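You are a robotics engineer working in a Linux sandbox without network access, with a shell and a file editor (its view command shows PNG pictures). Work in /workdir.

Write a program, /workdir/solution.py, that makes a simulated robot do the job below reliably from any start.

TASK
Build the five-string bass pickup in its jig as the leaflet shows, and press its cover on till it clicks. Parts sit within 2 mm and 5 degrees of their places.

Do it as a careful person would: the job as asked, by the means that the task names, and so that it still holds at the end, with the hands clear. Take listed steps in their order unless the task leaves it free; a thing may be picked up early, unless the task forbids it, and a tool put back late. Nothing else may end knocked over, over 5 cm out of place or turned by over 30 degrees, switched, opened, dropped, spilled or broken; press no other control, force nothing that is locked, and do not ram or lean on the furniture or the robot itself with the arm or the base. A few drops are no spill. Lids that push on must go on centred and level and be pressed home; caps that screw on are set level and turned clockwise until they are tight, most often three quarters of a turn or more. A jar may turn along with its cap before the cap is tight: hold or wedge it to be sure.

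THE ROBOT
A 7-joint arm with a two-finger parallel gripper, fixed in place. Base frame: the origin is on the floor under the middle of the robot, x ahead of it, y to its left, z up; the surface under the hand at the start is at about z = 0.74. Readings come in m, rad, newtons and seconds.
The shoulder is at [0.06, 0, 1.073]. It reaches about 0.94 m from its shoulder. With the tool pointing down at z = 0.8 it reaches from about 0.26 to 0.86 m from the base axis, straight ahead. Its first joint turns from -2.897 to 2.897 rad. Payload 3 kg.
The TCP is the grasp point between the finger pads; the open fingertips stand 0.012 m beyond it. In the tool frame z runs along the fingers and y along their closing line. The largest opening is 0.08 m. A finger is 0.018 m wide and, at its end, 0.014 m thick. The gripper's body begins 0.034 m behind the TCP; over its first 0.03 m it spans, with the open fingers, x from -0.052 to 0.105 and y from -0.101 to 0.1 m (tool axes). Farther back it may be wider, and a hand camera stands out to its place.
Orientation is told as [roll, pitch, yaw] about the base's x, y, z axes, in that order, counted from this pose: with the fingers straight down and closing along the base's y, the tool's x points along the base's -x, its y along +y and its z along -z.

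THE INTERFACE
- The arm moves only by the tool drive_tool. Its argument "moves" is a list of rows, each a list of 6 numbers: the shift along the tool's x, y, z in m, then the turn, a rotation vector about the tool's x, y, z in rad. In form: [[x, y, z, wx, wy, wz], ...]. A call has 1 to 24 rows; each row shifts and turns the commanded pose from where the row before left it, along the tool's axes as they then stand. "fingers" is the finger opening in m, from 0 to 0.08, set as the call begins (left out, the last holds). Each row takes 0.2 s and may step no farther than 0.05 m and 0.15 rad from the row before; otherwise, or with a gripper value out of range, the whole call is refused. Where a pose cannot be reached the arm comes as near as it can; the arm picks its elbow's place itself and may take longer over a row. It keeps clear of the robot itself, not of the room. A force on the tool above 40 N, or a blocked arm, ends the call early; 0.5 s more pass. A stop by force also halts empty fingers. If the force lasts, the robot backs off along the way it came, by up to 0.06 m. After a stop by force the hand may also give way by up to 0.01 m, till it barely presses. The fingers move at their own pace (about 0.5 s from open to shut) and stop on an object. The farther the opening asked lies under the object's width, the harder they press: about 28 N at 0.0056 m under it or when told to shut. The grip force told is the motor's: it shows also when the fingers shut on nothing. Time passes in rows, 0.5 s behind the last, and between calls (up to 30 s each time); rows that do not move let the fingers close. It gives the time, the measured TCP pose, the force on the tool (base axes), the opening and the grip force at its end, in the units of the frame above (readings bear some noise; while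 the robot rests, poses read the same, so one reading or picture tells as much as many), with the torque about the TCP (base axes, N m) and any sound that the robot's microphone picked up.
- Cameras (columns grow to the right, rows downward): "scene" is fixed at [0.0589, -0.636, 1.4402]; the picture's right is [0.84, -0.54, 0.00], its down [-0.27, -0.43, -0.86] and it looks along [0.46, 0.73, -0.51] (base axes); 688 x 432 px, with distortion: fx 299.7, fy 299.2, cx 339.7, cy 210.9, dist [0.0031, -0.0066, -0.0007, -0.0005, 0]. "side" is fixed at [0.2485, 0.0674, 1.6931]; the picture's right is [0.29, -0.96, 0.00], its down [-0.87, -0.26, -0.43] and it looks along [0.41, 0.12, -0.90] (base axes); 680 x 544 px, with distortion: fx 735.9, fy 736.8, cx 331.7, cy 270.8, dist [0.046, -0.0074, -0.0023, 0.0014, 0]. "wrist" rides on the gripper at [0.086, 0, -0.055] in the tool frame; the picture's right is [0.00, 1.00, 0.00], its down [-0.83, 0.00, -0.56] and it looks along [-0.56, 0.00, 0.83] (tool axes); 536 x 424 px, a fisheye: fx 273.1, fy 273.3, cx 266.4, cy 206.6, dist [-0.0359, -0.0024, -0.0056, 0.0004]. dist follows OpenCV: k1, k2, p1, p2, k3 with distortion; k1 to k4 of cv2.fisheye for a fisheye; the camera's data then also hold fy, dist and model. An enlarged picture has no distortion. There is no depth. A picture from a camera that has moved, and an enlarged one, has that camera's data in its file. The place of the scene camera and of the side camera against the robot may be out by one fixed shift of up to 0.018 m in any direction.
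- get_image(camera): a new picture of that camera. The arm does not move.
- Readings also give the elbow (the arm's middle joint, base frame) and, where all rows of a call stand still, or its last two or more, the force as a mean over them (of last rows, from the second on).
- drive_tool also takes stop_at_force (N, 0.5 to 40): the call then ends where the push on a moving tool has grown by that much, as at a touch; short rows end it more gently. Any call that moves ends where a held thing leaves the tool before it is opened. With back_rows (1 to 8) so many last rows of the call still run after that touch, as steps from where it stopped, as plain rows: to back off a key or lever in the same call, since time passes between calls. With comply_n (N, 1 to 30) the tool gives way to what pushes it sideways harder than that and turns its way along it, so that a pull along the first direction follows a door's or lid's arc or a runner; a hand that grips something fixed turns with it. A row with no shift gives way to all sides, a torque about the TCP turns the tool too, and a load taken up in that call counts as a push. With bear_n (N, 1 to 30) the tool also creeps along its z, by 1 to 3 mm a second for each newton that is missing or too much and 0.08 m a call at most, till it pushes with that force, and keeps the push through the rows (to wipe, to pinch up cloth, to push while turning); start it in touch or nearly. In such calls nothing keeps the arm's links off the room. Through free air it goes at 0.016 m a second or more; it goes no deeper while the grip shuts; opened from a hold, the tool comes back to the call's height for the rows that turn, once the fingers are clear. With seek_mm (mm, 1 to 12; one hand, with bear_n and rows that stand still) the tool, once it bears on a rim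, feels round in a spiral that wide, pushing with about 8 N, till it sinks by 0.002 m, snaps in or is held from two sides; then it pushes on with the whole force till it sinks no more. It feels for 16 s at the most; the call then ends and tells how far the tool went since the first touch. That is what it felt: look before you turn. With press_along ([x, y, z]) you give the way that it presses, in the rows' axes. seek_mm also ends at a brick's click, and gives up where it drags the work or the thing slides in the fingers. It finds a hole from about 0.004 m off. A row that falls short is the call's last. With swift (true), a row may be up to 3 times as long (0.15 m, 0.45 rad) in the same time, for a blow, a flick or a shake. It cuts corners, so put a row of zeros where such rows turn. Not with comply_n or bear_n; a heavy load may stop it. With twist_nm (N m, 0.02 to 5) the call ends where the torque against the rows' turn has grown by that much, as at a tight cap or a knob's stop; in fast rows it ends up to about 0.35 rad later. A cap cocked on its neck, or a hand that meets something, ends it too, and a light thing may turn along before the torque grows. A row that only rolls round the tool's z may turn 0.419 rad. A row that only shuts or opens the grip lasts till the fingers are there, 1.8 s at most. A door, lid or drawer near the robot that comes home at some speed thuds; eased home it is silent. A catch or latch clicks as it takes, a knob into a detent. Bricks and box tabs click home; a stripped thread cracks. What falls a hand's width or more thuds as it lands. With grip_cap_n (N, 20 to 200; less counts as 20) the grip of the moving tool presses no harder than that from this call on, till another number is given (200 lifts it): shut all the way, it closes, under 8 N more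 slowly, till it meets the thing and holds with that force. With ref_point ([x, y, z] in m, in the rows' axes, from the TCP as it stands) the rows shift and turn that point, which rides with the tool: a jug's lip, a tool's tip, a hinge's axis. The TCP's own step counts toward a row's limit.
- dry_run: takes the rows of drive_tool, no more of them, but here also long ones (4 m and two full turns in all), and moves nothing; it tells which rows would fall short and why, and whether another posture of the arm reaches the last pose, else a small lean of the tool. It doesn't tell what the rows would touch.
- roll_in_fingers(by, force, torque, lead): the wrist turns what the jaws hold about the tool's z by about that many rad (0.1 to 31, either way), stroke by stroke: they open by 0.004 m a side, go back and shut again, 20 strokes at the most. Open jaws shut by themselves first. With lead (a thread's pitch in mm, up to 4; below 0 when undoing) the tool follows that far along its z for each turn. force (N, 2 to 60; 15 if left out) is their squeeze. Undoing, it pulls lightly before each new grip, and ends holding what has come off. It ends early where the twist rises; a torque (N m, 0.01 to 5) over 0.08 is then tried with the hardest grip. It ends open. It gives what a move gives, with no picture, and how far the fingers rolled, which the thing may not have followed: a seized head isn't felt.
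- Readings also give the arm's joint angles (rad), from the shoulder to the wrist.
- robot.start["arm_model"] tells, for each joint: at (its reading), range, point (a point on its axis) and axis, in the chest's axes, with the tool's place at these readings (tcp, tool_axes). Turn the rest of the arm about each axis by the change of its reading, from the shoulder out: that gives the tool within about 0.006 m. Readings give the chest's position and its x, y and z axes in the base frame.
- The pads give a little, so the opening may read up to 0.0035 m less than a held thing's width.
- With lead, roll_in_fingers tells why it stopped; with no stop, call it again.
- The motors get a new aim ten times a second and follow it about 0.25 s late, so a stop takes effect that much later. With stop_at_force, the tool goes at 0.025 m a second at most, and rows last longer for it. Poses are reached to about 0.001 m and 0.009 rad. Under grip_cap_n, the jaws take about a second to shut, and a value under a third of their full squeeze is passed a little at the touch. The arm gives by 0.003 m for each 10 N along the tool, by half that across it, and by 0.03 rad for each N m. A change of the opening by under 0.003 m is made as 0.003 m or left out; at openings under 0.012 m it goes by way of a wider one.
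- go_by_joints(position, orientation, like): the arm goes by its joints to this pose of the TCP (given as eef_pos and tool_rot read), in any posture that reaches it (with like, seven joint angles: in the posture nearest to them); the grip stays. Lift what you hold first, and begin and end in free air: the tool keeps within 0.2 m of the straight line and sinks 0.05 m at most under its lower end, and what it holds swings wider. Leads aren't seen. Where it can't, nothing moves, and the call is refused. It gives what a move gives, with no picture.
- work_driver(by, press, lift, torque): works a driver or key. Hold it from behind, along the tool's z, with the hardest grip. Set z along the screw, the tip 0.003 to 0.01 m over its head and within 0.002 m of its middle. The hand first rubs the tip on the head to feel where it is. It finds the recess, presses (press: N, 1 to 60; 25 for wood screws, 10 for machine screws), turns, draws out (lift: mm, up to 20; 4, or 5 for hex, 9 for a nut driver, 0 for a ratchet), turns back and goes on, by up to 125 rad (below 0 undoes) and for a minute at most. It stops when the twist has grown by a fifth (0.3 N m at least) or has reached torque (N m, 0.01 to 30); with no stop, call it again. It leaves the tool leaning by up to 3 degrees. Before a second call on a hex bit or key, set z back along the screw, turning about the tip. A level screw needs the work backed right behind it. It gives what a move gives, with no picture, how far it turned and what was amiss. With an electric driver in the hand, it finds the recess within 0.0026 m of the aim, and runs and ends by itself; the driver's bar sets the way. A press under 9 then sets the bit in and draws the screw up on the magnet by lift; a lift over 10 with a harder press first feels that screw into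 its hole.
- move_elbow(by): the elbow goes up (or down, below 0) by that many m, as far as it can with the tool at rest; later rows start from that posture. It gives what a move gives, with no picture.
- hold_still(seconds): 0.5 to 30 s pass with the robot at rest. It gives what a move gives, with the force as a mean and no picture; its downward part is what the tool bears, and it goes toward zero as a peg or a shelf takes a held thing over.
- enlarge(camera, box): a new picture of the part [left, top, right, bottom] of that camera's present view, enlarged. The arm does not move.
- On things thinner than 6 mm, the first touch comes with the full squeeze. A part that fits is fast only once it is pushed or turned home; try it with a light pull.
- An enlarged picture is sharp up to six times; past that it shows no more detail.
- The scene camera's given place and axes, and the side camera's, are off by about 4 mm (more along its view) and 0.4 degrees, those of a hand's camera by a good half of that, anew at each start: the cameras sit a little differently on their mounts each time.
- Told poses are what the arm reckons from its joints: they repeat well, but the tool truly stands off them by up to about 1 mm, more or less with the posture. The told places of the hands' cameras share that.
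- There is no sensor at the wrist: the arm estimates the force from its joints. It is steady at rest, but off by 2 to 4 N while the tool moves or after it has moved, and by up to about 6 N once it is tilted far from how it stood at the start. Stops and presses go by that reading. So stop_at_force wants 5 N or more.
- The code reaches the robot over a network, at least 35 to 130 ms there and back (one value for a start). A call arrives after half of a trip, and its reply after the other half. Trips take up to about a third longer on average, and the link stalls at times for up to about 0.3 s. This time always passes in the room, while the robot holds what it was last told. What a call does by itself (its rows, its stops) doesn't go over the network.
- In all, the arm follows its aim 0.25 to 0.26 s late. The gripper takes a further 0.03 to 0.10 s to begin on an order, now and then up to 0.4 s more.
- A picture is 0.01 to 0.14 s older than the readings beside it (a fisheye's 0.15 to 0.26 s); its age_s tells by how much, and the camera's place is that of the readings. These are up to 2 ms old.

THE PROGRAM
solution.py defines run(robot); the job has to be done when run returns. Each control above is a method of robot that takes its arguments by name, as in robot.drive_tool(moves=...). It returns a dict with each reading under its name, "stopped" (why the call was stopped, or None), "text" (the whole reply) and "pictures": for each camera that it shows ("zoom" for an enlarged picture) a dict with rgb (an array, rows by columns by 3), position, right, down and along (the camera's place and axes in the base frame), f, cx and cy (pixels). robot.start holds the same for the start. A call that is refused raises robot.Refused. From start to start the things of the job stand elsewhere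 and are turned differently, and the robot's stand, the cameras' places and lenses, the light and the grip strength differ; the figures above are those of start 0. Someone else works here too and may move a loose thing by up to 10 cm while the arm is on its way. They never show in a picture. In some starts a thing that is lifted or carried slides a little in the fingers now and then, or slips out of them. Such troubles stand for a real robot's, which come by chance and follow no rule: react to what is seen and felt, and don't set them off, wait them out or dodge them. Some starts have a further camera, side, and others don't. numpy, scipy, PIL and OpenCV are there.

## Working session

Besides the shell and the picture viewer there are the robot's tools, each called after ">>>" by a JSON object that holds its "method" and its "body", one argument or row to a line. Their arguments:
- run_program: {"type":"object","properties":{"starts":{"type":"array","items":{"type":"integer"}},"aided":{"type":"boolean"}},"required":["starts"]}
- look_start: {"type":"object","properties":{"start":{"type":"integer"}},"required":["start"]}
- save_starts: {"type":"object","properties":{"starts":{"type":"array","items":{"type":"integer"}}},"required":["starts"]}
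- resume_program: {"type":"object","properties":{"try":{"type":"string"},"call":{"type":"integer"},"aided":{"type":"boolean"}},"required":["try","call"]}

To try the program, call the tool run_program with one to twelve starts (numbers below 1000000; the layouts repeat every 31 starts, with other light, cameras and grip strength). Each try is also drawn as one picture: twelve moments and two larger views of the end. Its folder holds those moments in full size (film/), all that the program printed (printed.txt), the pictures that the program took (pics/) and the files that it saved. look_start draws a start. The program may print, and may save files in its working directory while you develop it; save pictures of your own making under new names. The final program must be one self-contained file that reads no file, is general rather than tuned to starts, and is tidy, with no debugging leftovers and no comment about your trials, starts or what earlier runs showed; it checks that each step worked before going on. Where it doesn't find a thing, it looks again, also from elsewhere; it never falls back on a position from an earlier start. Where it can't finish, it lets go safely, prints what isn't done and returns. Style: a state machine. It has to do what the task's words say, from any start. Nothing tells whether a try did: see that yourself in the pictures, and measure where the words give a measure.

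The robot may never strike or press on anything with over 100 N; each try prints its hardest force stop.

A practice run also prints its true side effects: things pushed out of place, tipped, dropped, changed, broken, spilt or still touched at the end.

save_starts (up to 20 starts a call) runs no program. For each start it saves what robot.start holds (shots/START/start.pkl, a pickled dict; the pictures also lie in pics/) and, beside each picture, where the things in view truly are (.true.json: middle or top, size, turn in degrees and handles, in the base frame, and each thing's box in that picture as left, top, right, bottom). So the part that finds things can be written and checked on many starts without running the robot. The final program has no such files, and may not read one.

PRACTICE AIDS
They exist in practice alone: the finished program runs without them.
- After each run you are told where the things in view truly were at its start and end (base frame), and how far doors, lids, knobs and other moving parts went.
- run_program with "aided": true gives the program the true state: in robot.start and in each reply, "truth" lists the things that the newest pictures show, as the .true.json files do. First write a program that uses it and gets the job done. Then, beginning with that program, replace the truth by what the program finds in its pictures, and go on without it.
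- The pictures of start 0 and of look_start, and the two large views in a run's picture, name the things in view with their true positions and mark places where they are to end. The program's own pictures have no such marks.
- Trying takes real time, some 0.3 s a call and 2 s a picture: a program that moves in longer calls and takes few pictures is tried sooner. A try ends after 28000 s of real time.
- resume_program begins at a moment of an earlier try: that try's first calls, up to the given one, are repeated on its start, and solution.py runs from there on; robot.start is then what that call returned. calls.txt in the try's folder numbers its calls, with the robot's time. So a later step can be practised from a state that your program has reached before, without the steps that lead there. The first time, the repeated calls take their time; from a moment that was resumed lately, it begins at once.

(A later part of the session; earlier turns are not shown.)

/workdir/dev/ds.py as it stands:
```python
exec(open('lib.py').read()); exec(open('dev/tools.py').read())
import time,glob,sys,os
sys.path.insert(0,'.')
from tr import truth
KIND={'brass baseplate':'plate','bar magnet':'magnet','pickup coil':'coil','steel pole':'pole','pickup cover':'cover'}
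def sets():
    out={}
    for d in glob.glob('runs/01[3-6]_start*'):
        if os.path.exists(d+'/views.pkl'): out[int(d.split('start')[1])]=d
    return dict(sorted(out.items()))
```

```bash
cd /workdir && cat src/e_search.py src/f_survey.py src/g_things.py
```

```text
# ---------------------------------------------------------------- searching views for things

TABLE_GUESS = 0.74


class Relief:
    """Edges and colours of several views, gathered on a grid of places above a patch of the table.

    An edge is kept as a complex number with twice its direction as the angle."""

    LEVEL = 3 * MM

    def __init__(self, views, low, high, table, cell=1.5 * MM, levels=21, blockers=()):
        self.views, self.cell, self.table = views, cell, table
        self.origin = np.r_[low[:2], table]
        self.size = tuple(np.ceil((high[:2] - low[:2]) / cell).astype(int))
        edges = np.zeros((levels, *self.size[::-1], 2), np.float32)
        tones = np.zeros((levels, *self.size[::-1], 3), np.float32)
        seen = np.zeros((levels, *self.size[::-1]), np.float32)
        for view in views:
            flat, shown = self.flatten(view, blockers)
            field = self.edge_field(flat, shown)
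            flat = self.shrink(flat * shown[..., None])
            shown = self.shrink(shown)
            for level in range(levels):
                lift = self.lifting(view, level * self.LEVEL)
                for total, layer in ((edges, field), (tones, flat), (seen, shown)):
                    total[level] += cv2.warpAffine(layer, lift, self.size)
        share = 1 / np.maximum(seen, 0.5)[..., None]
        self.edges = (edges * share).view(np.complex64)[..., 0]
        self.tones, self.seen = tones * share, seen

    def shrink(self, layer):
        return cv2.resize(layer, self.size, interpolation=cv2.INTER_AREA)

    def flatten(self, view, blockers):
        """The view as the table's plane would look from above, at half the cell size."""
        to_camera = inverse(view.camera)
        corner = apply(to_camera, self.origin - [self.cell / 4, self.cell / 4, 0])
        lens = np.array([[view.focal, 0, view.centre[0]], [0, view.focal, view.centre[1]], [0, 0, 1]])
        warp = lens @ np.c_[to_camera[:3, :2] * self.cell / 2, corner]
        size, flags = (2 * self.size[0], 2 * self.size[1]), cv2.WARP_INVERSE_MAP | cv2.INTER_LINEAR
        flat = cv2.warpPerspective(view.tones, warp, size, flags=flags, borderMode=cv2.BORDER_REPLICATE)
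        shown = cv2.warpPerspective(view.clear_mask(blockers), warp, size, flags=flags)
        ahead = np.add.outer(np.arange(size[1]) * warp[2, 1], np.arange(size[0]) * warp[2, 0]) + warp[2, 2]
        return flat, (shown * (ahead > 0)).astype(np.float32)

    def edge_field(self, flat, shown):
        dx, dy = (cv2.Sobel(flat, -1, *order, scale=1000 / 8) for order in ((1, 0), (0, 1)))
        strongest = (dx * dx + dy * dy).argmax(axis=2)[..., None]
        dx, dy = (np.take_along_axis(d, strongest, 2)[..., 0] for d in (dx, dy))
        on_edge = cv2.Canny(dx.astype(np.int16), dy.astype(np.int16), 15, 30, L2gradient=True) > 0
        power = dx * dx + dy * dy + 1e-6
        field = np.dstack([dy * dy - dx * dx, -2 * dx * dy]) * (on_edge * shown / power)[..., None]
        field = cv2.GaussianBlur(self.shrink(field.astype(np.float32)), (0, 0), 1.0) * 5
        return field / np.maximum(norm(field), 1)[..., None]

    def lifting(self, view, height):
        """Moves a flattened view from the table's plane to one that is higher."""
        eye = (view.camera[:3, 3] - self.origin) / self.cell
        scale = 1 - height / self.cell / eye[2]
        return np.c_[np.eye(2) * scale, eye[:2] * (1 - scale)]

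    def cells(self, points):
        index = np.rint((points - self.origin) / [self.cell, self.cell, self.LEVEL]).astype(np.int32)
        x, y, z = (np.clip(index[..., i], 0, n - 1) for i, n in enumerate(self.seen.shape[::-1]))
        return (z * self.size[1] + y) * self.size[0] + x

    def places(self, mask, every=2):
        """The table's points under the cells of a mask."""
        y, x = np.nonzero(mask[::every, ::every])
        return self.origin + np.c_[x, y, 0 * x] * self.cell * every

    def score(self, outline, positions, axes):
        """How well an outline lies on edges, for many poses at once."""
        points, tangents = outline
        cells = self.cells(positions[:, None] + points @ axes.transpose(0, 2, 1))
        return (self.edges.ravel()[cells] * unturn(tangents @ axes.transpose(0, 2, 1))).real.mean(axis=1)

    def gather(self, volume, points, places):
        """The volume's values at the points, as they stand over each of many places."""
        middle = self.origin + np.r_[self.size, 0] // 2 * self.cell
        offsets = self.cells(middle + points) - self.cells(middle)
        return volume.ravel().take(self.cells(places)[:, None] + offsets, mode="clip")


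def unturn(directions):
    return (directions[..., 0] - 1j * directions[..., 1]) ** 2


def outline_of(shape, attitude, count=64):
    """Points and directions of the edges that a shape in this attitude shows from above."""
    up = attitude[2, :3]
    index = shape.visible(shape.middle + up * 100)
    index = index[np.abs(shape.tangents[index] @ up) < 0.7]
    marks = np.cumsum(shape.weights[index])
    index = index[np.searchsorted(marks, (np.arange(count) + 0.5) / count * marks[-1])]
    return shape.points[index], shape.tangents[index]


def resting(shape, lift=0, pitch=0, roll=0):
    """A pose with the shape's middle over the origin and its lowest point at lift (mm and degrees)."""
    T = turn(Y * np.radians(pitch)) @ turn(X * np.radians(roll)) @ shift(*-shape.middle)
    return shift(z=lift * MM - apply(T, shape.corners)[:, 2].min()) @ T


def upper_side(shape, T, step=2 * MM):
    corners = apply(T, shape.corners)
    places = grid(corners.min(axis=0) + step / 2, corners.max(axis=0), step)
    heights = shape.top(shift(z=1) @ T, places)
    return np.c_[places, heights - 1][heights > 0]


def scan(relief, shape, attitudes, places, yaws, apart, suits=None):
    """Yields the best poses, some way apart, among all places, yaws and attitudes.

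    They are judged by the edges round them and, if given, by a volume that tells where the colour suits."""
    best = np.zeros(len(places))
    poses = np.zeros((len(places), 4, 4))
    for attitude in attitudes:
        points, tangents = outline_of(shape, attitude)
        face = upper_side(shape, attitude)
        face = np.random.default_rng(0).permutation(face)[:24]
        for yaw in yaws:
            T = turn(Z * yaw) @ attitude
            directions = unturn(tangents @ T[:3, :3].T).astype(np.complex64)
            scores = (relief.gather(relief.edges, apply(T, points), places) @ directions).real / len(points)
            if suits is not None:
                scores *= np.minimum(1.4 * relief.gather(suits, apply(turn(Z * yaw), face), places).mean(axis=1), 1)
            better = scores > best
            best[better], poses[better] = scores[better], T
    poses[:, :3, 3] += places
    while best.max(initial=0) > 0.2:
        chosen = best.argmax()
        best[norm(places - places[chosen]) < apart] = 0
        yield poses[chosen]


def climb(relief, shape, T, spread):
    """Improves a pose by random trials that close in on the best."""
    outline, dice = outline_of(shape, T), np.random.default_rng(0)
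    corners = shape.solids[0].corners
    for scale in (1.0, 1.0, 0.7, 0.7, 0.5, 0.35, 0.25):
        steps = np.vstack([np.zeros(6), dice.normal(size=(400, 6)) * spread * scale])
        axes = T[:3, :3] @ Rotation.from_rotvec(steps[:, 3:]).as_matrix()
        positions = apply(T, shape.middle + steps[:, :3]) - axes @ shape.middle
        sunk = relief.table - positions[:, 2] - (axes[:, 2] @ corners.T).min(axis=1)
        positions[:, 2] += np.maximum(sunk, 0)
        best = relief.score(outline, positions, axes).argmax()
        T = pose(positions[best], axes[best])
    return T


# ---------------------------------------------------------------- the jig and the camera's mount

def jig_in(view):
    """The jig's pose if the view shows it. Its y axis points away from the robot."""
    foot = apply(view.tool, [-0.13, 0, 0])
    relief = Relief([view], foot - 0.33, foot + 0.33, TABLE_GUESS, 2 * MM, 11)
    warmth = relief.tones[6, ..., 0] - relief.tones[6, ..., 2]
    pads = cv2.GaussianBlur(warmth, (0, 0), 14) - cv2.GaussianBlur(warmth, (0, 0), 3) > 0.1
    places = relief.places(pads & (relief.seen[6] > 0.9))
    guesses = scan(relief, SHAPES["jig"], [shift()], places, np.radians(np.arange(0, 180, 3)), 0.03)
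    for guess in itertools.islice(guesses, 3):
        T, agreement = fit(SHAPES["jig"], guess, [view], [0.005, 0.005, 0.003, 0.005, 0.005, 0.05], (4, 3, 2))
        if agreement > 0.5:
            return T if T[:3, 1] @ (T[:3, 3] - SHOULDER) > 0 else T @ turn(Z * np.pi)
    return None


def find_jig(arm, eye):
    """Sweeps the hand camera round the robot, the second time from other places."""
    here = to_polar(arm.pose)[1]
    for radius, azimuths in ((0.47, (30, 65, -5, -40, 100)), (0.56, range(-58, 120, 22))):
        for azimuth in sorted(np.radians(azimuths), key=lambda a: abs(a - here)):
            arm.travel(from_polar([radius, azimuth, 1.09, 0, 0, 0]))
            jig = jig_in(eye.enlarge([126, 20, 406, 290]))
            if jig is not None:
                return jig
    raise Trouble("the jig was not found")


def calibration_views(arm, eye, jig):
    shape, views = SHAPES["jig"], []
    azimuth = to_polar(jig @ pose(axes=DOWN))[1]
    for twist, pitch, roll in ((0, -15, 0), (-80, 10, 15), (-30, 20, 0), (50, 0, -20), (100, 25, 0), (170, 15, 0)):
        yaw = azimuth + np.radians(twist)
        lean = apply(turn(Z * yaw), np.radians([roll, pitch, 0]))
        stand = eye.stand_off(apply(jig, shape.middle), 0.21, yaw, lean)
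        if in_range(stand):
            arm.travel(stand, rest=3)
            views.append(eye.look(apply(jig, shape.corners)))
    return views


def calibrate(eye, jig, views):
    """Finds the camera's mount and the jig's pose that agree with the jig as seen from all sides."""
    def misses(x):
        mount, level = nudged(eye.told_mount, x[:6]), flat_pose(*x[6:])
        rows = [difference(level, view.tool @ mount @ T) / np.repeat([0.3 * MM, 0.002], 3) for view, T in seen]
        return np.r_[np.ravel(rows), x[:6] / 0.005]

    x = np.r_[np.zeros(6), jig[:3, 3], yaw_of(jig)]
    for reaches, doubt in (((30, 20, 14, 10, 6, 3, 2), 0.01), ((10, 6, 3, 2), 0.002), ((4, 3, 2), 0.002)):
        fits = [(view, *fit(SHAPES["jig"], jig, [view], [doubt] * 6, reaches)) for view in views]
        seen = [(view, inverse(view.camera) @ T) for view, T, agreement in fits if agreement > 0.35]
        if len(seen) >= 2:
            x = least_squares(misses, x, loss="soft_l1", x_scale=MM).x
            eye.mount, jig = nudged(eye.told_mount, x[:6]), flat_pose(*x[6:])
    if len(seen) < 4 or np.abs(misses(x)).mean() > 1.5:
        return None
    return jig


def survey_views(arm, eye, jig, spots):
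    """A view of the table round each spot (given along and across the jig)."""
    views = []
    for along, across in spots:
        spot = jig @ shift(along, across)
        yaw = yaw_of(jig) + np.pi / 2
        stands = [eye.stand_off(spot[:3, 3], 0.34, yaw, apply(turn(Z * yaw), Y * np.radians(pitch)))
                  for pitch in (18, 9, 0, -9, -18)]
        stands = [T for T in stands if in_range(T) and apply(inverse(jig), T[:3, 3])[1] < 0.13]
        if stands:
            arm.travel(stands[0])
            views.append(eye.enlarge([151, 92, 381, 290]))
    return views


# ---------------------------------------------------------------- finding the things on the table

class Thing:
    """Something at a pose. The hand keeps the margin (in mm) away from its sides."""

    def __init__(self, kind, T, agreement=1.0, margin=2, on_table=False, built=False):
        self.kind, self.shape, self.T = kind, SHAPES[kind], T
        self.agreement, self.margin, self.on_table, self.built = agreement, margin, on_table, built
        self.middle = apply(T, self.shape.middle)
        self.corners = apply(T, self.shape.corners)

    @cached_property
    def height_map(self):
        """The first cell and the heights of its upper side, in cells of a millimetre."""
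        low = np.floor(self.corners.min(axis=0)[:2] / MM).astype(int) - self.margin - 1
        high = np.ceil(self.corners.max(axis=0)[:2] / MM).astype(int) + self.margin + 1
        heights = self.shape.top(self.T, grid(low, high, 1) * MM).reshape(high[::-1] - low[::-1] + 1)
        disc = cv2.getStructuringElement(cv2.MORPH_ELLIPSE, (2 * self.margin + 1,) * 2)
        return low, cv2.dilate(heights.astype(np.float32), disc)

    def surface(self, step=2 * MM):
        return upper_side(self.shape, self.T, step)

    def overlap(self, other):
        """The share of this thing's upper side that lies inside or under the other."""
        points = self.surface()
        return (other.shape.top(other.T, points[:, :2]) > points[:, 2] - self.shape.high[2] / 2).mean()

    def bears(self, other):
        """Whether the other thing lies over this one."""
        points = self.surface()
        return (other.shape.top(other.T, points[:, :2]) > points[:, 2] + 2 * MM).sum() >= 4


# The ways in which each kind shows from above: its warmth (log red over blue) and lightness against
# the table, the share of its upper side that has this colour, and its attitudes (lift in mm, pitch
# and roll in degrees).
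Look = namedtuple("Look", "warmth lightness share attitudes")
FLAT = [(0, 0, 0), (7, 0, 0), (14, 0, 0)]
LOOKS = {
    "tray": [Look((0.5, 1.3), (-1.3, 0.0), 0.4, FLAT[:1])],
    "holder": [Look((0.5, 1.3), (-1.3, 0.0), 0.4, FLAT[:1])],
    "plate": [Look((0.9, 2.5), (-1.0, 1.2), 0.4, FLAT + [(0, 10, 0), (0, -10, 0), (0, 0, 16), (0, 0, -16)])],
    "cover": [Look((0.15, 0.6), (-2.0, 0.0), 0.5, FLAT + [(0, 10, 0), (0, -10, 0)])],
    "coil": [Look((0.25, 0.9), (0.1, 1.5), 0.4, FLAT + [(0, 13, 0), (0, -13, 0), (3, 0, 20), (3, 0, -20)]),
             Look((1.1, 2.6), (-1.1, 0.6), 0.4, [(0, 0, 90), (7, 0, 90), (0, 10, 90), (0, -10, 90)])],
    "magnet": [Look((0.17, 0.42), (-1.0, 0.1), 0.6,
                    FLAT + [(0, 0, 90)] + [(0, pitch, 0) for pitch in (-25, -13, 13, 25)])],
    "pole": [Look((0.05, 0.7), (0.0, 1.5), 0.45, FLAT),
             Look((0.1, 0.7), (-0.5, 1.5), 0.6, [(lift, 90, 0) for lift in (0, 7, 14)])],
}
LEAST_AGREEMENT = {"tray": 0.35, "holder": 0.4, "plate": 0.4, "cover": 0.45, "coil": 0.48, "magnet": 0.5, "pole": 0.42}
LEAFLET_SLOPE = np.radians(62)


def blockers_of(things):
    return [(thing.shape, thing.T) for thing in things]


def table_tone(views):
    return np.median(np.vstack([view.tones[::8, ::8].reshape(-1, 3) for view in views]), axis=0)


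def looks_like(look, tones):
    """Which tones (counted from the table's) suit the look."""
    warmth, lightness = tones[..., 0] - tones[..., 2], tones.mean(axis=-1)
    return ((look.warmth[0] < warmth) & (warmth < look.warmth[1])
            & (look.lightness[0] < lightness) & (lightness < look.lightness[1]))


def views_of(views, point, count=4):
    """The views that show a point best."""
    offsets = [np.abs(view.project(point) / view.size - 0.5).max() for view in views]
    return [views[i] for i in np.argsort(offsets)[:count] if offsets[i] < 0.5]


def canonical(kind, T):
    """The same body, with the axes chosen among those that its symmetry allows.

    z points up; for a thing on its side y does, and for a lying pole y is level."""
    shape, axes = SHAPES[kind], T[:3, :3]
    if kind == "pole":
        axis = axes[:, 2] * (1 if axes[2, 2] >= 0 else -1)
        level = unit(np.cross(axis, X if axis[2] > 0.99 else Z))
        axes = np.c_[np.cross(level, axis), level, axis]
    elif kind in ("coil", "magnet") and axes[2, 1] + axes[2, 2] < 0:
        axes = axes * [1, -1, -1]
    return pose(apply(T, shape.middle), axes) @ shift(*-shape.middle)


def settle_on_table(shape, T, table):
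    """The nearest pose in which the shape lies square on the table."""
    face = np.abs(T[2, :3]).argmax()
    up = T[:3, face] * np.sign(T[2, face])
    level = turn(unit(np.cross(up, Z)) * np.arccos(min(up[2], 1))) @ pose(axes=T[:3, :3])
    level = shift(*apply(T, shape.middle) - apply(level, shape.middle)) @ level
    return shift(z=table - apply(level, shape.corners)[:, 2].min()) @ level


def fit_thing(kind, guess, views, table, others, reaches=(5, 3, 2)):
    """Fits a thing freely, but takes it to lie square on the table if that suits the views nearly as well."""
    shape, blockers = SHAPES[kind], blockers_of(others)
    tilt = 0.15 if abs(guess[2, 2]) < 0.9 else 0.01
    turns = np.array([tilt, tilt, 0.001] if kind == "pole" else [0.15, 0.05, 0.05])
    T, agreement = fit(shape, guess, views, np.r_[[3 * MM] * 3, turns], reaches, blockers)
    T = canonical(kind, T)
    square = settle_on_table(shape, T, table)
    if norm(apply(square, shape.corners) - apply(T, shape.corners)).max() < 10 * MM:
        upright = np.abs(square[2, :3])
        firm = np.r_[(3 - 2.7 * upright) * MM, 0.001 + turns * upright]
        square, square_agreement = fit(shape, square, views, firm, reaches, blockers)
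        propped = heights_of(others, apply(T, shape.points)[:, :2], table).max() > table
        if square_agreement > (0.95 if propped else 0.75) * agreement:
            return Thing(kind, square, square_agreement, on_table=True)
    return Thing(kind, T, agreement)


def find_leaflet(views, jig):
    """The leaflet, which leans back behind the jig: found by the bright edge at its foot."""
    strip = apply(jig, [(x, y, 0) for x in (-0.45, 0.45) for y in (0.1, 0.4)])
    relief = Relief(views, strip.min(axis=0), strip.max(axis=0), jig[2, 3], levels=1)
    lightness = np.clip((relief.tones - table_tone(views)).mean(axis=-1), 0, 0.6)
    places = apply(jig, grid((-0.18, 0.15), (0.18, 0.34), 2 * MM) @ np.eye(2, 3))
    foot = np.linspace(-0.21, 0.21, 85)[:, None] * X
    ends = np.outer([1, -1], np.linspace(0.213, 0.24, 10)).reshape(-1, 1) * X + 2 * MM * Y
    best, leaflet = 0.2, None
    for yaw in yaw_of(jig) + np.radians(np.arange(-12, 12.1, 0.5)):
        bands = [apply(turn(Z * yaw), foot + Y * side * MM) for side in (-5, -2, 2, 5)]
        scores = [-0.5, -0.5, 0.5, 0.5] @ np.array([relief.gather(lightness, b, places).mean(axis=1) for b in bands])
        scores -= 0.15 * relief.gather(lightness, apply(turn(Z * yaw), ends), places).mean(axis=1)
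        if scores.max() > best:
            best = scores.max()
            leaflet = Thing("leaflet", flat_pose(*places[scores.argmax()], yaw) @ turn(X * LEAFLET_SLOPE), margin=6)
    return leaflet


def heights_of(things, places, table):
    """The height of what is uppermost over each place (x, y)."""
    heights = np.full(len(places), table)
    for thing in things:
        corners = thing.corners[:, :2]
        near = ((places >= corners.min(axis=0)) & (places <= corners.max(axis=0))).all(axis=1)
        if near.any():
            heights[near] = np.maximum(heights[near], thing.shape.top(thing.T, places[near]))
    return heights


def supported(thing, known, table):
    """Whether the thing comes down to the table or to a known thing; it may lie on a thin unknown one."""
    corners = thing.corners
    lowest = corners[:, 2].min()
    below = heights_of(known, thing.surface()[:, :2], table).max()
    return table - 4 * MM < lowest < below + (4 if thing.kind == "pole" else 13) * MM


def colour_share(thing, look, views, tone, others):
    """The share of the thing's upper side, as far as it shows, that has the look's colour."""
    points = thing.surface(1 * MM if thing.kind == "pole" else 3 * MM)
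    tones = []
    for view in views:
        pixels = view.project(points)
        columns, rows = pixels[view.inside(pixels) & ~view.hidden(points, blockers_of(others))].astype(int).T
        tones.append(view.tones[rows, columns] - tone)
    return looks_like(look, np.vstack(tones)).sum() / max(sum(map(len, tones)), len(points) / 2)


def guesses_of(kind, look, relief, tone, known, region):
    """Poses at which a thing with this look may lie, the likeliest first."""
    shape = SHAPES[kind]
    places = relief.places(np.ones(relief.size[::-1], bool), 1)[:, :2]
    floor = heights_of(known, places, relief.table).reshape(relief.size[::-1]) - relief.table
    levels = np.arange(len(relief.seen))[:, None, None] * relief.LEVEL
    suits = looks_like(look, relief.tones - tone) & (relief.seen > 0.5) & ((levels > floor + 3 * MM) | (floor < MM))
    attitudes = [resting(shape, *attitude) for attitude in look.attitudes]
    if kind in SEATS:
        tops = {round(seat[2, 3] / MM) + SIDES[thing.kind] for thing in known if thing.built for seat in SEATS[thing.kind]}
        attitudes += [shift(z=top * MM) @ attitudes[0] for top in tops | {22}]
    if kind == "pole":
        suits &= levels < cv2.dilate(floor, np.ones((5, 5))) + apply(attitudes[0], shape.corners)[:, 2].max() + 3 * MM
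    mask = cv2.blur(suits[1:].any(axis=0).astype(np.float32), (5, 5) if kind == "pole" else (9, 9)) > 0.3
    places = relief.places(mask & region(places).reshape(mask.shape), 1 if kind == "pole" else 2)
    if kind != "pole":
        yaws, turns = range(0, 180, 4), [0.15, 0.08, 0.03] if len(attitudes) > 1 else [0, 0, 0.03]
    else:
        yaws, turns = ([0], [0, 0, 0]) if look.attitudes is FLAT else (range(0, 180, 15), [0.15, 0.05, 0])
    for guess in scan(relief, shape, attitudes, places, np.radians(yaws), 8 * MM, suits):
        yield climb(relief, shape, guess, np.array([0.003, 0.002, 0.003, *turns]))


def find_things(kind, wanted, relief, tone, known, region):
    """Up to so many things of a kind, besides the known ones."""
    found = []
    for look in LOOKS[kind]:
        others = known + found
        guesses = guesses_of(kind, look, relief, tone, others, region)
        for guess in itertools.islice(guesses, 12 + 3 * wanted if len(found) < wanted else 0):
            views = views_of(relief.views, apply(guess, SHAPES[kind].middle))
            if not views:
                continue
            thing = fit_thing(kind, guess, views, relief.table, others)
            views = views_of(relief.views, thing.middle)
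            if (views and thing.agreement > LEAST_AGREEMENT[kind] and supported(thing, known, relief.table)
                    and colour_share(thing, look, views, tone, others) > look.share
                    and all(thing.overlap(other) < 0.5 for other in known)):
                found = best_apart(found + [thing], relief.views)
    return found[:wanted]


def best_apart(things, views):
    """The things by falling merit, without those that are another reading of a better one."""
    def same(a, b):
        view = views_of(views, a.middle, 1)[0]
        hulls = [cv2.convexHull(view.project(thing.corners).astype(np.float32)) for thing in (a, b)]
        return cv2.intersectConvexConvex(*hulls)[0] > 0.45 * min(map(cv2.contourArea, hulls))

    kept = []
    for thing in sorted(things, key=lambda thing: -thing.agreement - 0.15 * thing.on_table):
        if not any(same(thing, other) for other in kept):
            kept.append(thing)
    return kept
```

```bash
cd /workdir && cat src/h_plan.py dev/tools.py dev/t_plan.py dev/t_det.py
```

```text
# ---------------------------------------------------------------- room for the hand

class Ground:
    """The heights of the table and of the things on it."""

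    SPAN = 700

    def __init__(self, jig, things):
        self.table = jig[2, 3]
        self.low = np.round(jig[:2, 3] / MM).astype(int) - self.SPAN
        self.heights = np.full((2 * self.SPAN,) * 2, self.table, np.float32)
        for thing in things:
            low, patch = thing.height_map
            x, y = low - self.low
            window = self.heights[y:y + patch.shape[0], x:x + patch.shape[1]]
            np.maximum(window, patch, out=window)

    def under(self, points):
        x, y = np.clip(np.rint(points[:, :2] / MM).astype(int) - self.low, 0, 2 * self.SPAN - 1).T
        return self.heights[y, x]

    def room(self, points):
        """How far the points could sink before one of them touches."""
        return (points[:, 2] - self.under(points)).min()

    def hand_room(self, tool, opening):
        return self.room(apply(tool, hand_points(round(opening, 3))))


def lean_of(tool):
    return np.arccos(np.clip(-tool[2, 2], -1, 1))


def strain_of(tool):
    """A cost for poses that the arm takes less easily; infinite for those it cannot take."""
    radius, _, _, twist, _, inward = to_polar(tool)
    if not in_range(tool, 4 * MM) or lean_of(tool) > 0.8 or inward > 0.25 + 2 * max(radius - 0.35, 0):
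        return np.inf
    return 3 * lean_of(tool) + 0.3 * abs(twist - MID_TWIST) + 60 * max(0.02 - spare_reach(tool), 0)


def route(start, goal, ground, body):
    """Poses that take the body (points in the tool frame) up, across and to just above the goal."""
    a, b = to_polar(start), to_polar(goal)
    for rise, pull in sorted(itertools.product((0, 0.03, 0.07, 0.13), (0, 0.05, 0.12, 0.2)), key=sum):
        height = max(ground.table + 0.08 + rise, a[2], b[2])
        vias = [from_polar([max(p[0] - back, min(p[0], 0.36)), p[1], height, *p[3:]])
                for p, back in ((a, 0), (a, pull), (b, pull), (b, 0))]
        across = [T for p, q in zip(vias, vias[1:]) for T in arc(p, q, 20 * MM)]
        least = min(12 * MM, *[ground.room(apply(T, body)) - 2 * MM for T in (vias[0], vias[-1])])
        if least > 3 * MM and all(spare_reach(T) > 0 and ground.room(apply(T, body)) > least for T in across):
            legs = [arc(p, q, 40 * MM) for p, q in zip(vias, vias[1:]) if not np.allclose(p, q)]
            return line(start, vias[0], 25 * MM) + [T for leg in [vias[:1], *legs] for T in leg + leg[-1:]]
    raise Trouble("there is no clear way for the hand")


# ---------------------------------------------------------------- choosing grasps

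# For each kind of part (mm): how deep the fingertips may go down its sides (the best first), how far
# above its seat it begins to enter, and how far above its seat it may be let go.
Handling = namedtuple("Handling", "depths entry drop")
HANDLING = {
    "plate": Handling((6, 4, 1.9), 7.0, 1.0),
    "magnet": Handling((5.2, 4.2, 3.4, 2.7), 4.4, 3.3),
    "coil": Handling((9, 6.5, 4.2, 3.2), 8.0, 5.5),
    "pole": Handling((7, 5.5), 12.0, 8.0),
    "cover": Handling((14, 10, 6), 23.0, 0.5),
}
RELEASE = 4 * MM
TIP_HALF = 6.5 * MM

# tool: where the hand shuts; opening: how it comes there; held: the part's pose in the tool frame.
Grasp = namedtuple("Grasp", "tool opening width held cost")
# tool: where the hand lets go; goal: the part's pose at rest; drop: how far above it that is.
Placing = namedtuple("Placing", "tool goal drop cost")


def is_toppled(thing):
    return thing.T[2, 2] < 0.7


def grasp_frame(thing):
    """A frame in the middle of the part's upper side, x along it, with its length and its width."""
    length, width, height = thing.shape.high - thing.shape.low
    middle = thing.T @ shift(*thing.shape.middle)
    if not is_toppled(thing):
        return thing.T @ shift(z=SIDES[thing.kind] * MM), length, width
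    if thing.kind == "pole":
        return middle @ turn(Y * np.pi / 2 * np.sign(thing.T[2, 0])) @ shift(z=width / 2), height, width
    return middle @ turn(-X * np.pi / 2) @ shift(z=width / 2), length, height


def fingertips_at(frame, x, y, depth, yaw, pitch):
    """The tool pose with the fingertips so deep under a place on the frame (in mm and degrees)."""
    yaw, pitch = np.radians([yaw, pitch])
    tip = frame @ shift(x * MM, y * MM, TIP_HALF * abs(np.sin(pitch)) - depth * MM)
    return tip @ turn(Z * yaw) @ turn(Y * pitch) @ pose(axes=DOWN) @ shift(z=-FINGERTIP)


def grasp_options(thing, easy):
    """(cost, offset, depth, yaw, pitch) of the ways to take a part across its width, the best first."""
    _, length, _ = grasp_frame(thing)
    depths, yaws, pitches = HANDLING[thing.kind].depths, (0, 180), range(-32, 33, 8)
    offsets = [offset for offset in range(-40, 41, 8) if abs(offset) * MM < length / 2 - 10 * MM]
    if thing.kind == "pole" and is_toppled(thing):
        depths, offsets, pitches = (8.9,), (-6, -3, 0, 3, 6), (-42, -38, -34, -30, -15, 0, 15, 30, 34, 38, 42)
    elif thing.kind == "pole":
        offsets, yaws = (0,), range(0, 360, 15)
    elif is_toppled(thing):
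        depths = (9, 6, 4)
    if easy:
        offsets, pitches = [offset for offset in offsets if offset in (-16, 0, 16)], (-8, 0, 8)
        depths = depths[-1:] if thing.kind == "plate" else depths[:1]
    return sorted((abs(offset) / 25 + abs(pitch) / 15 + 0.3 * rank, offset, depth, yaw, pitch)
                  for offset, yaw, pitch, (rank, depth) in itertools.product(offsets, yaws, pitches, enumerate(depths)))


def way_in(tool):
    """The direction from which the hand comes down on a part: as upright as the fingers allow."""
    return unit(Z - tool[:3, 1] * tool[2, 1])


def grasps(thing, ground, easy=False):
    """Yields the grasps for which there is room, roughly the best first."""
    frame, _, width = grasp_frame(thing)
    least_room = -0.7 * MM if thing.kind == "plate" else 0.3 * MM
    gaps = (22,) if easy else (14, 9, 5)
    for cost, offset, depth, yaw, pitch in grasp_options(thing, easy):
        tool = fingertips_at(frame, offset, 0, depth, yaw, pitch)
        cost += strain_of(tool)
        if cost == np.inf or ground.hand_room(tool, width) < least_room:
            continue
        above = shift(*way_in(tool) * 12 * MM) @ tool
        for gap in gaps:
            if all(ground.hand_room(T, width + gap * MM) > least_room for T in (tool, above)):
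                yield Grasp(tool, width + gap * MM, width, inverse(tool) @ thing.T, cost + 10 / gap)
                break


def best_placing(held, width, goals, ground, most_drop):
    """The best way to bring a held part to one of the goals, or None."""
    best = None
    for goal in goals:
        tool = goal @ inverse(held)
        cost = strain_of(tool)
        if cost < (best.cost if best else np.inf):
            drop = max(0.0, 0.4 * MM - min(ground.hand_room(tool, width + gap) for gap in (0, RELEASE)))
            if drop <= most_drop and (best is None or cost + 100 * drop < best.cost):
                best = Placing(shift(z=drop) @ tool, goal, drop, cost + 100 * drop)
    return best


def best_grasp(options, placing_for, tried):
    """The best of the grasps after which placing_for(held, width) finds a placing, or None."""
    untried = (g for g in options if not any(np.allclose(g.held, held, atol=0.004) for held in tried))
    pairs = ((grasp, placing_for(grasp.held, grasp.width)) for grasp in untried)
    good = (grasp._replace(cost=grasp.cost + placing.cost) for grasp, placing in pairs if placing)
    return min(itertools.islice(good, 50), key=lambda grasp: grasp.cost, default=None)


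# ---------------------------------------------------------------- sliding a part that cannot be grasped

DRAG_STEP = 6 * MM


def presses(thing, ground):
    """(tool pose, opening) with which the fingertips rest on the part, one behind the other; the best first."""
    frame, length, _ = grasp_frame(thing)
    wide = 16 * MM if thing.kind == "plate" else length - 50 * MM
    ways = [(0, wide, 0, 0)] + [(1 + abs(x) / 10 + abs(askew) / 15, 0, x, askew)
                                for x in (0, -12, 12, -22, 22) for askew in (0, -20, 20)]
    found = []
    for (cost, opening, x, askew), y, yaw, pitch in itertools.product(ways, (0, -4, 4), (90, 270), range(-40, 41, 5)):
        tool = fingertips_at(frame, x, y, 0, yaw + askew, pitch)
        cost += strain_of(tool) + abs(y) / 4
        if cost < np.inf and ground.hand_room(tool, opening) > 0:
            found.append((cost, tool, opening))
    return [way[1:] for way in sorted(found, key=lambda way: way[0])]


def drag_path(thing, tool, opening, ground):
    """The shortest way (level shifts) along which the part slides to where it is easy to take, or None."""
    underside = thing.surface(3 * MM) - Z * (SIDES[thing.kind] * MM - 2 * MM)
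    underside[:, 2] = np.maximum(underside[:, 2], thing.corners[:, 2].min() + 2 * MM)

    def blocked(offset):
        points = underside + offset
        return (ground.under(points) > points[:, 2]).sum()

    def is_easy(move):
        moved = Thing(thing.kind, move @ level)
        return ground.room(moved.surface()) > 1 * MM and next(grasps(moved, ground, easy=True), None)

    leaning = np.abs(thing.T[2, :3]).max() < 0.997
    level = settle_on_table(thing.shape, thing.T, ground.table) if leaning else thing.T
    queue, seen = [(0.0, [(0, 0)], blocked(0))], set()
    while queue:
        length, path, rubbing = heapq.heappop(queue)
        cell = path[-1]
        if cell in seen or len(path) > 26:
            continue
        seen.add(cell)
        if rubbing == 0 and len(path) > 2 and is_easy(shift(*np.multiply(cell, DRAG_STEP))):
            return np.array(path[1:]) * DRAG_STEP
        for dx, dy in itertools.product((-1, 0, 1), repeat=2):
            following = (cell[0] + dx, cell[1] + dy)
            offset = np.r_[following, 0] * DRAG_STEP
            hand = shift(*offset) @ tool
            if (following not in seen and blocked(offset) <= rubbing and in_range(hand, 2 * MM)
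                    and ground.hand_room(hand, opening) > 0):
                cost = length + np.hypot(dx, dy) + 0.05 * blocked(offset)
                heapq.heappush(queue, (cost, path + [following], blocked(offset)))
    return None
import pickle as _pk
np.set_printoptions(precision=2,suppress=True,linewidth=200)
def draw(view, items, scale=1.5, gamma=0.6, blockers=()):
    im=cv2.resize((255*(view.rgb[...,::-1]/255)**gamma).astype(np.uint8),None,fx=scale,fy=scale,interpolation=cv2.INTER_CUBIC)
    cols=[(0,255,0),(0,0,255),(255,0,255),(0,255,255),(255,255,0),(255,128,0)]
    for k,(sh,T) in enumerate(items):
        i=sh.visible(apply(inverse(T),view.camera[:3,3])); P=apply(T,sh.points[i])
        if sh is not view.hand: P=P[~view.hidden(P,[it for j,it in enumerate(items) if j!=k and it[0] is not view.hand])]
        for u in view.project(P):
            x,y=((u+0.5)*scale-0.5).round().astype(int)
            if 0<=x<im.shape[1] and 0<=y<im.shape[0]: im[y,x]=cols[k%6]
    return im
def pstr(T):
    return f"{T[:3,3]*1e3} rot {Rotation.from_matrix(T[:3,:3]).as_euler('xyz',degrees=True)}"
def dstr(A,B):
    d=difference(A,B); return f"{d[:3]*1e3} {np.degrees(d[3:])}"
_LOG=[]
_vinit=View.__init__
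def _vi(self,picture,eye,opening):
    _vinit(self,picture,eye,opening); self.picture=picture; self.opening=opening; self.n=len(_LOG); _LOG.append(self)
View.__init__=_vi
def save_views(extra=None):
    if _LOG:
        e=_LOG[0].eye
        _pk.dump(dict(told=e.told_mount,mount=e.mount,views=[(v.picture,v.opening) for v in _LOG],extra=extra),open('views.pkl','wb'))
def load_views(d):
    D=_pk.load(open(d+'/views.pkl','rb'))
    class E: pass
    e=E(); e.told_mount=D['told']; e.mount=D['mount']; _LOG.clear()
    return e,[View(p,e,o) for p,o in D['views']],D['extra']
exec(open('dev/ds.py').read())
for s in range(31):
    if len(sys.argv)>1 and str(s) not in sys.argv[1:]: continue
    K=[Thing(k,canonical(k,T),margin=6 if k=='leaflet' else 2) for k,T in _pk.load(open(f'v/known{s}.pkl','rb'))]
    J=K[0].T; K[0].margin=1; fixed=K[:4]; loose=K[4:]; built=[]; o=f'{s}:'; t0=time.time()
    for kind,seat in [(k,q) for k in SEATS for q in SEATS[k]]:
        goals=[J@seat@turn(Z*a) for a in (np.arange(24)*np.pi/12 if kind=='pole' else (0,np.pi))]
        res=[]
        for t in [t for t in loose if t.kind==kind]:
            g=Ground(J,fixed+built+[q for q in loose if q is not t])
            b=None if is_toppled(t) else best_grasp(grasps(t,g),lambda h,w:best_placing(h,w,goals,g,HANDLING[kind].drop*MM),[])
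            if b: res.append((b.cost,t,b,'')); 
            if b and kind=='pole': break
            if not b:
                b=next(grasps(t,g),None); tag='STAGE'
                if not b:
                    tag='NONE'
                    for tool,op in presses(t,g)[:6]:
                        p=drag_path(t,tool,op,g)
                        if p is not None: tag+=f' drag{(p[-1]@J[:2,:2]*1e3).round()} lean{np.degrees(lean_of(tool)):.0f} op{op:.3f}'; break
                res.append((100,t,b,tag))
        if not res: continue
        c,t,b,tag=min(res,key=lambda r:r[0]); loose.remove(t); built.append(Thing(kind,J@seat,margin=1))
        if tag: o+=f' {kind}:{tag}'
    if o[-1]!=':': print(o,f'{time.time()-t0:.0f}s',flush=True)
exec(open('dev/ds.py').read())
EXTRA=int(os.environ.get('EXTRA',0))
for s,d in sets().items():
    if len(sys.argv)>1 and str(s%31) not in sys.argv[1:]: continue
    e,vs,x=load_views(d); J=x['jig']; vs=vs[x['n1']:]
    t0=time.time()
    C=apply(J,[[a,b,0] for a in (-0.46,0.46) for b in (-0.33,0.27)])
    L=find_leaflet(vs,J); tone=table_tone(vs)
    R=Relief(vs,C.min(0),C.max(0),J[2,3],blockers=blockers_of([L]))
    region=lambda p:(np.abs((p-J[:2,3])@J[:2,:2]-[0,-0.03])<[0.40,0.27]).all(axis=1)
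    known=[Thing('jig',J),L]; TR=truth(s%31)
    o=f'{s%31}:'
    for kind,n in (('tray',1),('holder',1),('plate',1),('cover',1),('coil',2),('magnet',2),('pole',10)):
        c=find_things(kind,n+EXTRA,R,tone,known,region); good=[]
        for t in c:
            tr=[q for q in TR if KIND[q['name']]==kind]
            dist=min([norm(t.middle-q['centre']) for q in tr],default=0)*1e3
            if dist>6: o+=f' !!{kind} {t.agreement:.2f} d{dist:.0f}'
            else: good.append(t.agreement)
        known+=c[:n]
        o+=f' {kind[:3]}'+('' if len(good)==n else f'!!{len(good)}')+f' {min(good,default=0):.2f}'
    print(o,f'{time.time()-t0:.0f}s',flush=True)
    _pk.dump([(k.kind,k.T) for k in known],open(f'v/known{s%31}.pkl','wb'))
```

```bash
cd /workdir && cat dev/ds.py dev/e2.py dev/e4.py tr.py det.sh; ls runs | tail -60; ls v | head -80; cat dev/t_cal.py
```

```text
exec(open('lib.py').read()); exec(open('dev/tools.py').read())
import time,glob,sys,os
sys.path.insert(0,'.')
from tr import truth
KIND={'brass baseplate':'plate','bar magnet':'magnet','pickup coil':'coil','steel pole':'pole','pickup cover':'cover'}
def sets():
    out={}
    for d in glob.glob('runs/01[3-6]_start*'):
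        if os.path.exists(d+'/views.pkl'): out[int(d.split('start')[1])]=d
    return dict(sorted(out.items()))
class E:
    def __init__(s,robot):
        s.arm=Arm(robot); s.eye=Eye(s.arm); s.n=0; s.log=[]
        s.eye.mount=nudged(s.eye.told_mount,np.array([0.53,-1.66,4.32,0.58,-0.34,-1.31])*1e-3)
        s.J=flat_pose(0.5982,0.16016,0.7402,np.pi/2); s.built=[]
    def show(s,t):
        a=s.arm; print('  ',t,'pose',pstr(a.pose@pose(axes=DOWN)),'err',(a.pose-a.aim)[:3,3]*1e3,'F',a.force,'w',a.opening,a.squeeze,'|',(a.reply['stopped'] or '')[:60], [k+':'+str(v) for k,v in a.reply.items() if 'sound' in k or 'hear' in k])
    def pic(s,v,items,tag):
        s.n+=1; cv2.imwrite(f'o{s.n:02d}_{tag}.png',draw(v,items)); s.log.append((tag,v.rgb,v.focal,v.centre,v.tool,s.arm.opening,[T for _,T in items]))
    def measure(s,kind,T,yaw,spread):
        sh=SHAPES[kind]; vs=[]; c=apply(T,sh.middle)
        for y in (yaw+0.8,yaw):
            s.arm.travel(s.eye.stand_off(c,0.2,y),fingers=0.08); vs.append(s.eye.look(apply(T,sh.corners),12))
        T2,q=fit(sh,T,vs,spread,(14,10,6,3,2)); print(kind,'at',pstr(T2),round(q,2)); s.pic(vs[1],[(sh,T2)],kind); return T2
    def pick(s,kind,T,tip,width):
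        a=s.arm; sh=SHAPES[kind]
        G=T@shift(z=tip*MM+FINGERTIP)@pose(axes=DOWN)
        a.travel(shift(z=0.05)@G,fingers=(width+12)*MM); a.slide(shift(z=0.004)@G,rest=0); a.slide(G,1*MM,rest=3); s.show('at part')
        s.held=inverse(a.pose)@T; s.held[1,3]=0
        a.fingers(0,5); s.show('shut'); a.slide(shift(z=0.01)@a.aim,3*MM,rest=0); a.slide(shift(z=0.07)@a.aim,0.03); s.show('lifted')
    def sight(s,kind,rel,tag):
        sh=SHAPES[kind]; a=s.arm
        pts=np.vstack([apply(a.pose@s.held,sh.corners),apply(s.J@rel,sh.corners*(3 if kind=='pole' else 1))])
        v=s.eye.look(pts,10)
        H,q=fit(sh,v.tool@s.held,[v],[2e-3,1e-3,1e-3,2e-2,2e-2,2e-2 if kind!='pole' else 1e-3],(14,10,6,3,2))
        print('  held',dstr(s.held,inverse(v.tool)@H),round(q,2)); s.held=inverse(v.tool)@H
        items=[(SHAPES['jig'],s.J)]+[(SHAPES[k],s.J@r) for k,r in s.built]
        base={'plate':0,'magnet':1,'coil':1,'pole':4 if rel[1,3]>0 else 5,'cover':1}[kind]
        B,q=fit(*items[base],[v],[1e-3,1e-3,.5e-3,3e-3,3e-3,1e-2],(10,6,3,2),blockers=[(sh,H)]+items[:base]+items[base+1:]); print('  base',dstr(items[base][1],B),round(q,2))
        J=B@inverse(items[base][1])@s.J
        s.pic(v,[(sh,H),(items[base][0],B),(v.hand,v.tool)],tag)
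        return J@rel
    def centre(s,goal,fine=False):
        a=s.arm
        for i in range(4):
            e=(goal[:3,3]-(a.pose@s.held)[:3,3]); print('     centre',e*1e3)
            if norm(e[:2])<0.3*MM: break
            if fine and norm(e[:2])<0.8*MM:
                arm_=(a.pose@s.held)[:3,3]-a.pose[:3,3]; w=np.cross(arm_,[e[0],e[1],0])/norm(arm_)**2
                a.slide(pose(a.aim[:3,3],turn(w)[:3,:3]@a.aim[:3,:3]),rest=3)
            else: a.slide(shift(*(e*[1,1,0]))@a.aim,rest=3)
    def place(s,kind,rel,rim_z,end_z,width):
        a=s.arm; goal=s.J@rel
        up=lambda z:shift(z=(z*MM-rel[2,3]))@goal@inverse(s.held)
        a.travel(up(rim_z+45),rest=0); a.slide(up(rim_z+8),0.02,rest=2)
        goal=s.sight(kind,rel,'hover')
        a.slide(up(rim_z+2),rest=3); s.centre(goal,kind=='pole'); s.show('over')
        dz=(a.pose@s.held)[2,3]-(goal[2,3]-rel[2,3]+end_z*MM)
        a.slide(shift(z=-dz)@a.aim,1*MM,rest=2,stop_at_force=7); s.show('down'); print('   part off',dstr(goal,a.pose@s.held))
        if kind=='cover': return goal
        a.fingers((width+4)*MM); s.show('open'); a.slide(shift(z=0.03)@a.aim,rest=2)
        s.built.append((kind,rel)); sh=SHAPES[kind]
        v=s.eye.look(apply(goal,sh.corners*(2 if kind=='pole' else 1)),10); items=[(SHAPES['jig'],s.J)]+[(SHAPES[k],s.J@r) for k,r in s.built]
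        T,q=fit(sh,goal,[v],[1e-3,1e-3,2e-3,3e-2,3e-2,1e-2],(10,6,3,2),blockers=items[:-1]); print('  placed',dstr(goal,T),round(q,2)); s.pic(v,[(sh,T)],'placed')
        a.slide(shift(z=0.05)@a.aim,0.03,rest=0)
def run(robot):
    e=E(robot); r=np.radians; fl=[3e-3,3e-3,1e-3,1e-2,1e-2,3e-2]
    try:
        T=e.measure('plate',flat_pose(0.736,0.428,0.7402,r(-11)),r(-11),fl); e.pick('plate',T,0,51); e.place('plate',shift(z=22*MM),29,21,51)
        T=e.measure('magnet',flat_pose(0.535,0.255,0.7402,r(5)),r(5),fl); e.pick('magnet',T,1,12); e.place('magnet',shift(0,11.6*MM,24*MM),28.5,23.5,12)
        T=e.measure('magnet',flat_pose(0.515,0.42,0.753,r(104)),r(104),[3e-3,3e-3,3e-3,3e-2,3e-2,3e-2]); e.pick('magnet',T,3.3,12); e.place('magnet',shift(0,-11.6*MM,24*MM),28.5,26,12)
        T=e.measure('coil',flat_pose(0.7,0.083,0.7402,r(46)),r(46),fl); e.pick('coil',T,5,22); e.place('coil',shift(0,11.6*MM,30*MM),38,29.5,22)
        T=e.measure('coil',flat_pose(0.717,0.233,0.7402,r(62)),r(62),fl); e.pick('coil',T,8.5,22); e.place('coil',shift(0,-11.6*MM,30*MM),38,33,22)
        poles=[(0.644,-0.03),(0.491,0.173),(0.663,0.26),(0.778,0.135),(0.762,-0.066),(0.646,-0.124),(0.775,-0.098),(0.653,0.005),(0.468,-0.053),(0.637,-0.081)]
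        for p,(y,x) in zip(poles,itertools.product(ROWS,HOLES)):
            yaw=0 if p[0] in (0.644,0.653,0.637,0.646,0.775,0.762) else 1.57
            if p[0] in (0.644,0.653,0.637,0.646,0.775,0.762): yaw=1.57 if p[0]>0.7 else 0.0
            yaw=1.57
            T=e.measure('pole',flat_pose(*p,0.7402,yaw),yaw,[3e-3,3e-3,1e-3,1e-3,1e-3,1e-3])
            if p[0]==0.644 or p[0]==0.637 or p[0]==0.646: pass
            e.pick('pole',T@shift(z=0),11 if abs(p[0]-0.645)>0.01 else 13,9.5); e.place('pole',shift(x*MM,y*MM,30*MM),42,36.5,9.5)
        T=e.measure('cover',flat_pose(0.49,0.096,0.7402,r(93)),r(93),fl); e.pick('cover',T,8,51); goal=e.place('cover',shift(z=24*MM),47,24,51)
        a=e.arm
        for i in range(10):
            a.slide(shift(z=-1*MM)@a.aim,rest=2); e.show('press'); print('   part off',dstr(goal,a.pose@e.held)); 
            if 'click' in a.reply['text']: print(a.reply['text'])
        a.slide(shift(z=8*MM)@a.aim,rest=2); a.fingers(0.06); a.slide(shift(z=0.05)@a.aim,rest=2)
        v=e.eye.look(apply(goal,SHAPES['cover'].corners),10); e.pic(v,[(SHAPES['cover'],goal)],'end')
    finally: _pk.dump(e.log,open('log.pkl','wb'))
def run(robot):
    arm=Arm(robot); eye=Eye(arm)
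    jig=find_jig(arm,eye); n0=len(_LOG)
    vs=calibration_views(arm,eye,jig); n1=len(_LOG)
    J=calibrate(eye,jig,vs)
    print(len(vs),pstr(J) if J is not None else None,dstr(eye.told_mount,eye.mount))
    spots=[(a*s,b) for b,s in ((-0.16,1),(0.0,-1),(0.15,1)) for a in (-0.32,-0.16,0,0.16,0.32)]
    sv=survey_views(arm,eye,J if J is not None else jig,spots)
    save_views(dict(jig0=jig,jig=J,n0=n0,n1=n1))
import json,glob,numpy as np
def truth(s):
    out=[]
    for f in glob.glob(f'shots/{s}/pics/*.true.json'):
        for t in json.load(open(f))['things']:
            if not any(o['name']==t['name'] and o['centre']==t['centre'] for o in out): out.append(t)
    return out
if __name__=='__main__':
  names=set(); allp=[]
  for s in range(31):
    T=truth(s)
    names|={t['name'] for t in T}
    allp+=[t['centre'] for t in T]
    print(s,len(T),'; '.join(f"{t['name'].split()[-1]} t{t['tilt']} z{t['foot_top_z']}" for t in T if t['tilt'] or t['foot_top_z'][0]>0.741), '| r', round(min(np.hypot(*t['centre'][:2]) for t in T),3),round(max(np.hypot(*t['centre'][:2]) for t in T),3))
  print(names, np.min(allp,0),np.max(allp,0))
python build.py; export OMP_NUM_THREADS=1 OPENBLAS_NUM_THREADS=1; (python dev/t_det.py $(seq 0 15) > v/o1.txt 2>&1 &  python dev/t_det.py $(seq 16 30) > v/o2.txt 2>&1; wait); cat v/o1.txt v/o2.txt
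002_start1
004_start0
005_start0
006_start0
007_start0
008_start0
009_start9
010_start0
011_start0
012_start31
012_start32
012_start33
012_start34
012_start35
012_start36
012_start37
012_start38
012_start39
012_start40
012_start41
012_start42
013_start62
013_start64
014_start63
014_start65
014_start66
014_start67
014_start68
014_start69
014_start70
014_start71
014_start72
014_start73
014_start74
014_start75
015_start76
015_start77
015_start78
015_start79
015_start80
015_start81
015_start82
015_start83
015_start84
015_start85
015_start86
015_start87
016_start88
016_start89
016_start90
016_start91
016_start92
017_start0
a.png
b.png
c.png
known0.pkl
known1.pkl
known10.pkl
known11.pkl
known12.pkl
known13.pkl
known14.pkl
known15.pkl
known16.pkl
known17.pkl
known18.pkl
known19.pkl
known2.pkl
known20.pkl
known21.pkl
known22.pkl
known23.pkl
known24.pkl
known25.pkl
known26.pkl
known27.pkl
known28.pkl
known29.pkl
known3.pkl
known30.pkl
known4.pkl
known5.pkl
known6.pkl
known7.pkl
known8.pkl
known9.pkl
m_coil.png
m_cover.png
m_holder.png
m_jig.png
m_magnet.png
m_plate.png
m_pole.png
m_tray.png
o1.txt
o2.txt
sheet_scene0.png
sheet_scene1.png
sheet_scene2.png
sheet_side0.png
sheet_side1.png
sheet_side2.png
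sheet_wrist0.png
sheet_wrist1.png
sheet_wrist2.png
exec(open('dev/ds.py').read())
for s,d in sets().items():
    if len(sys.argv)>1 and str(s%31) not in sys.argv[1:]: continue
    e,vs,x=load_views(d); J=x['jig']
    print('==',s%31,dstr(e.told_mount,e.mount))
    for v in vs[x['n0']:]:
        if not v.inside(v.project(apply(J,SHAPES['jig'].corners))).all(): continue
        T,q=fit(SHAPES['jig'],J,[v],[0.005]*3+[0.02]*3,(14,10,6,3,2)); print(v.n,dstr(J,T),round(q,2),v.picture.get('age_s'))
```

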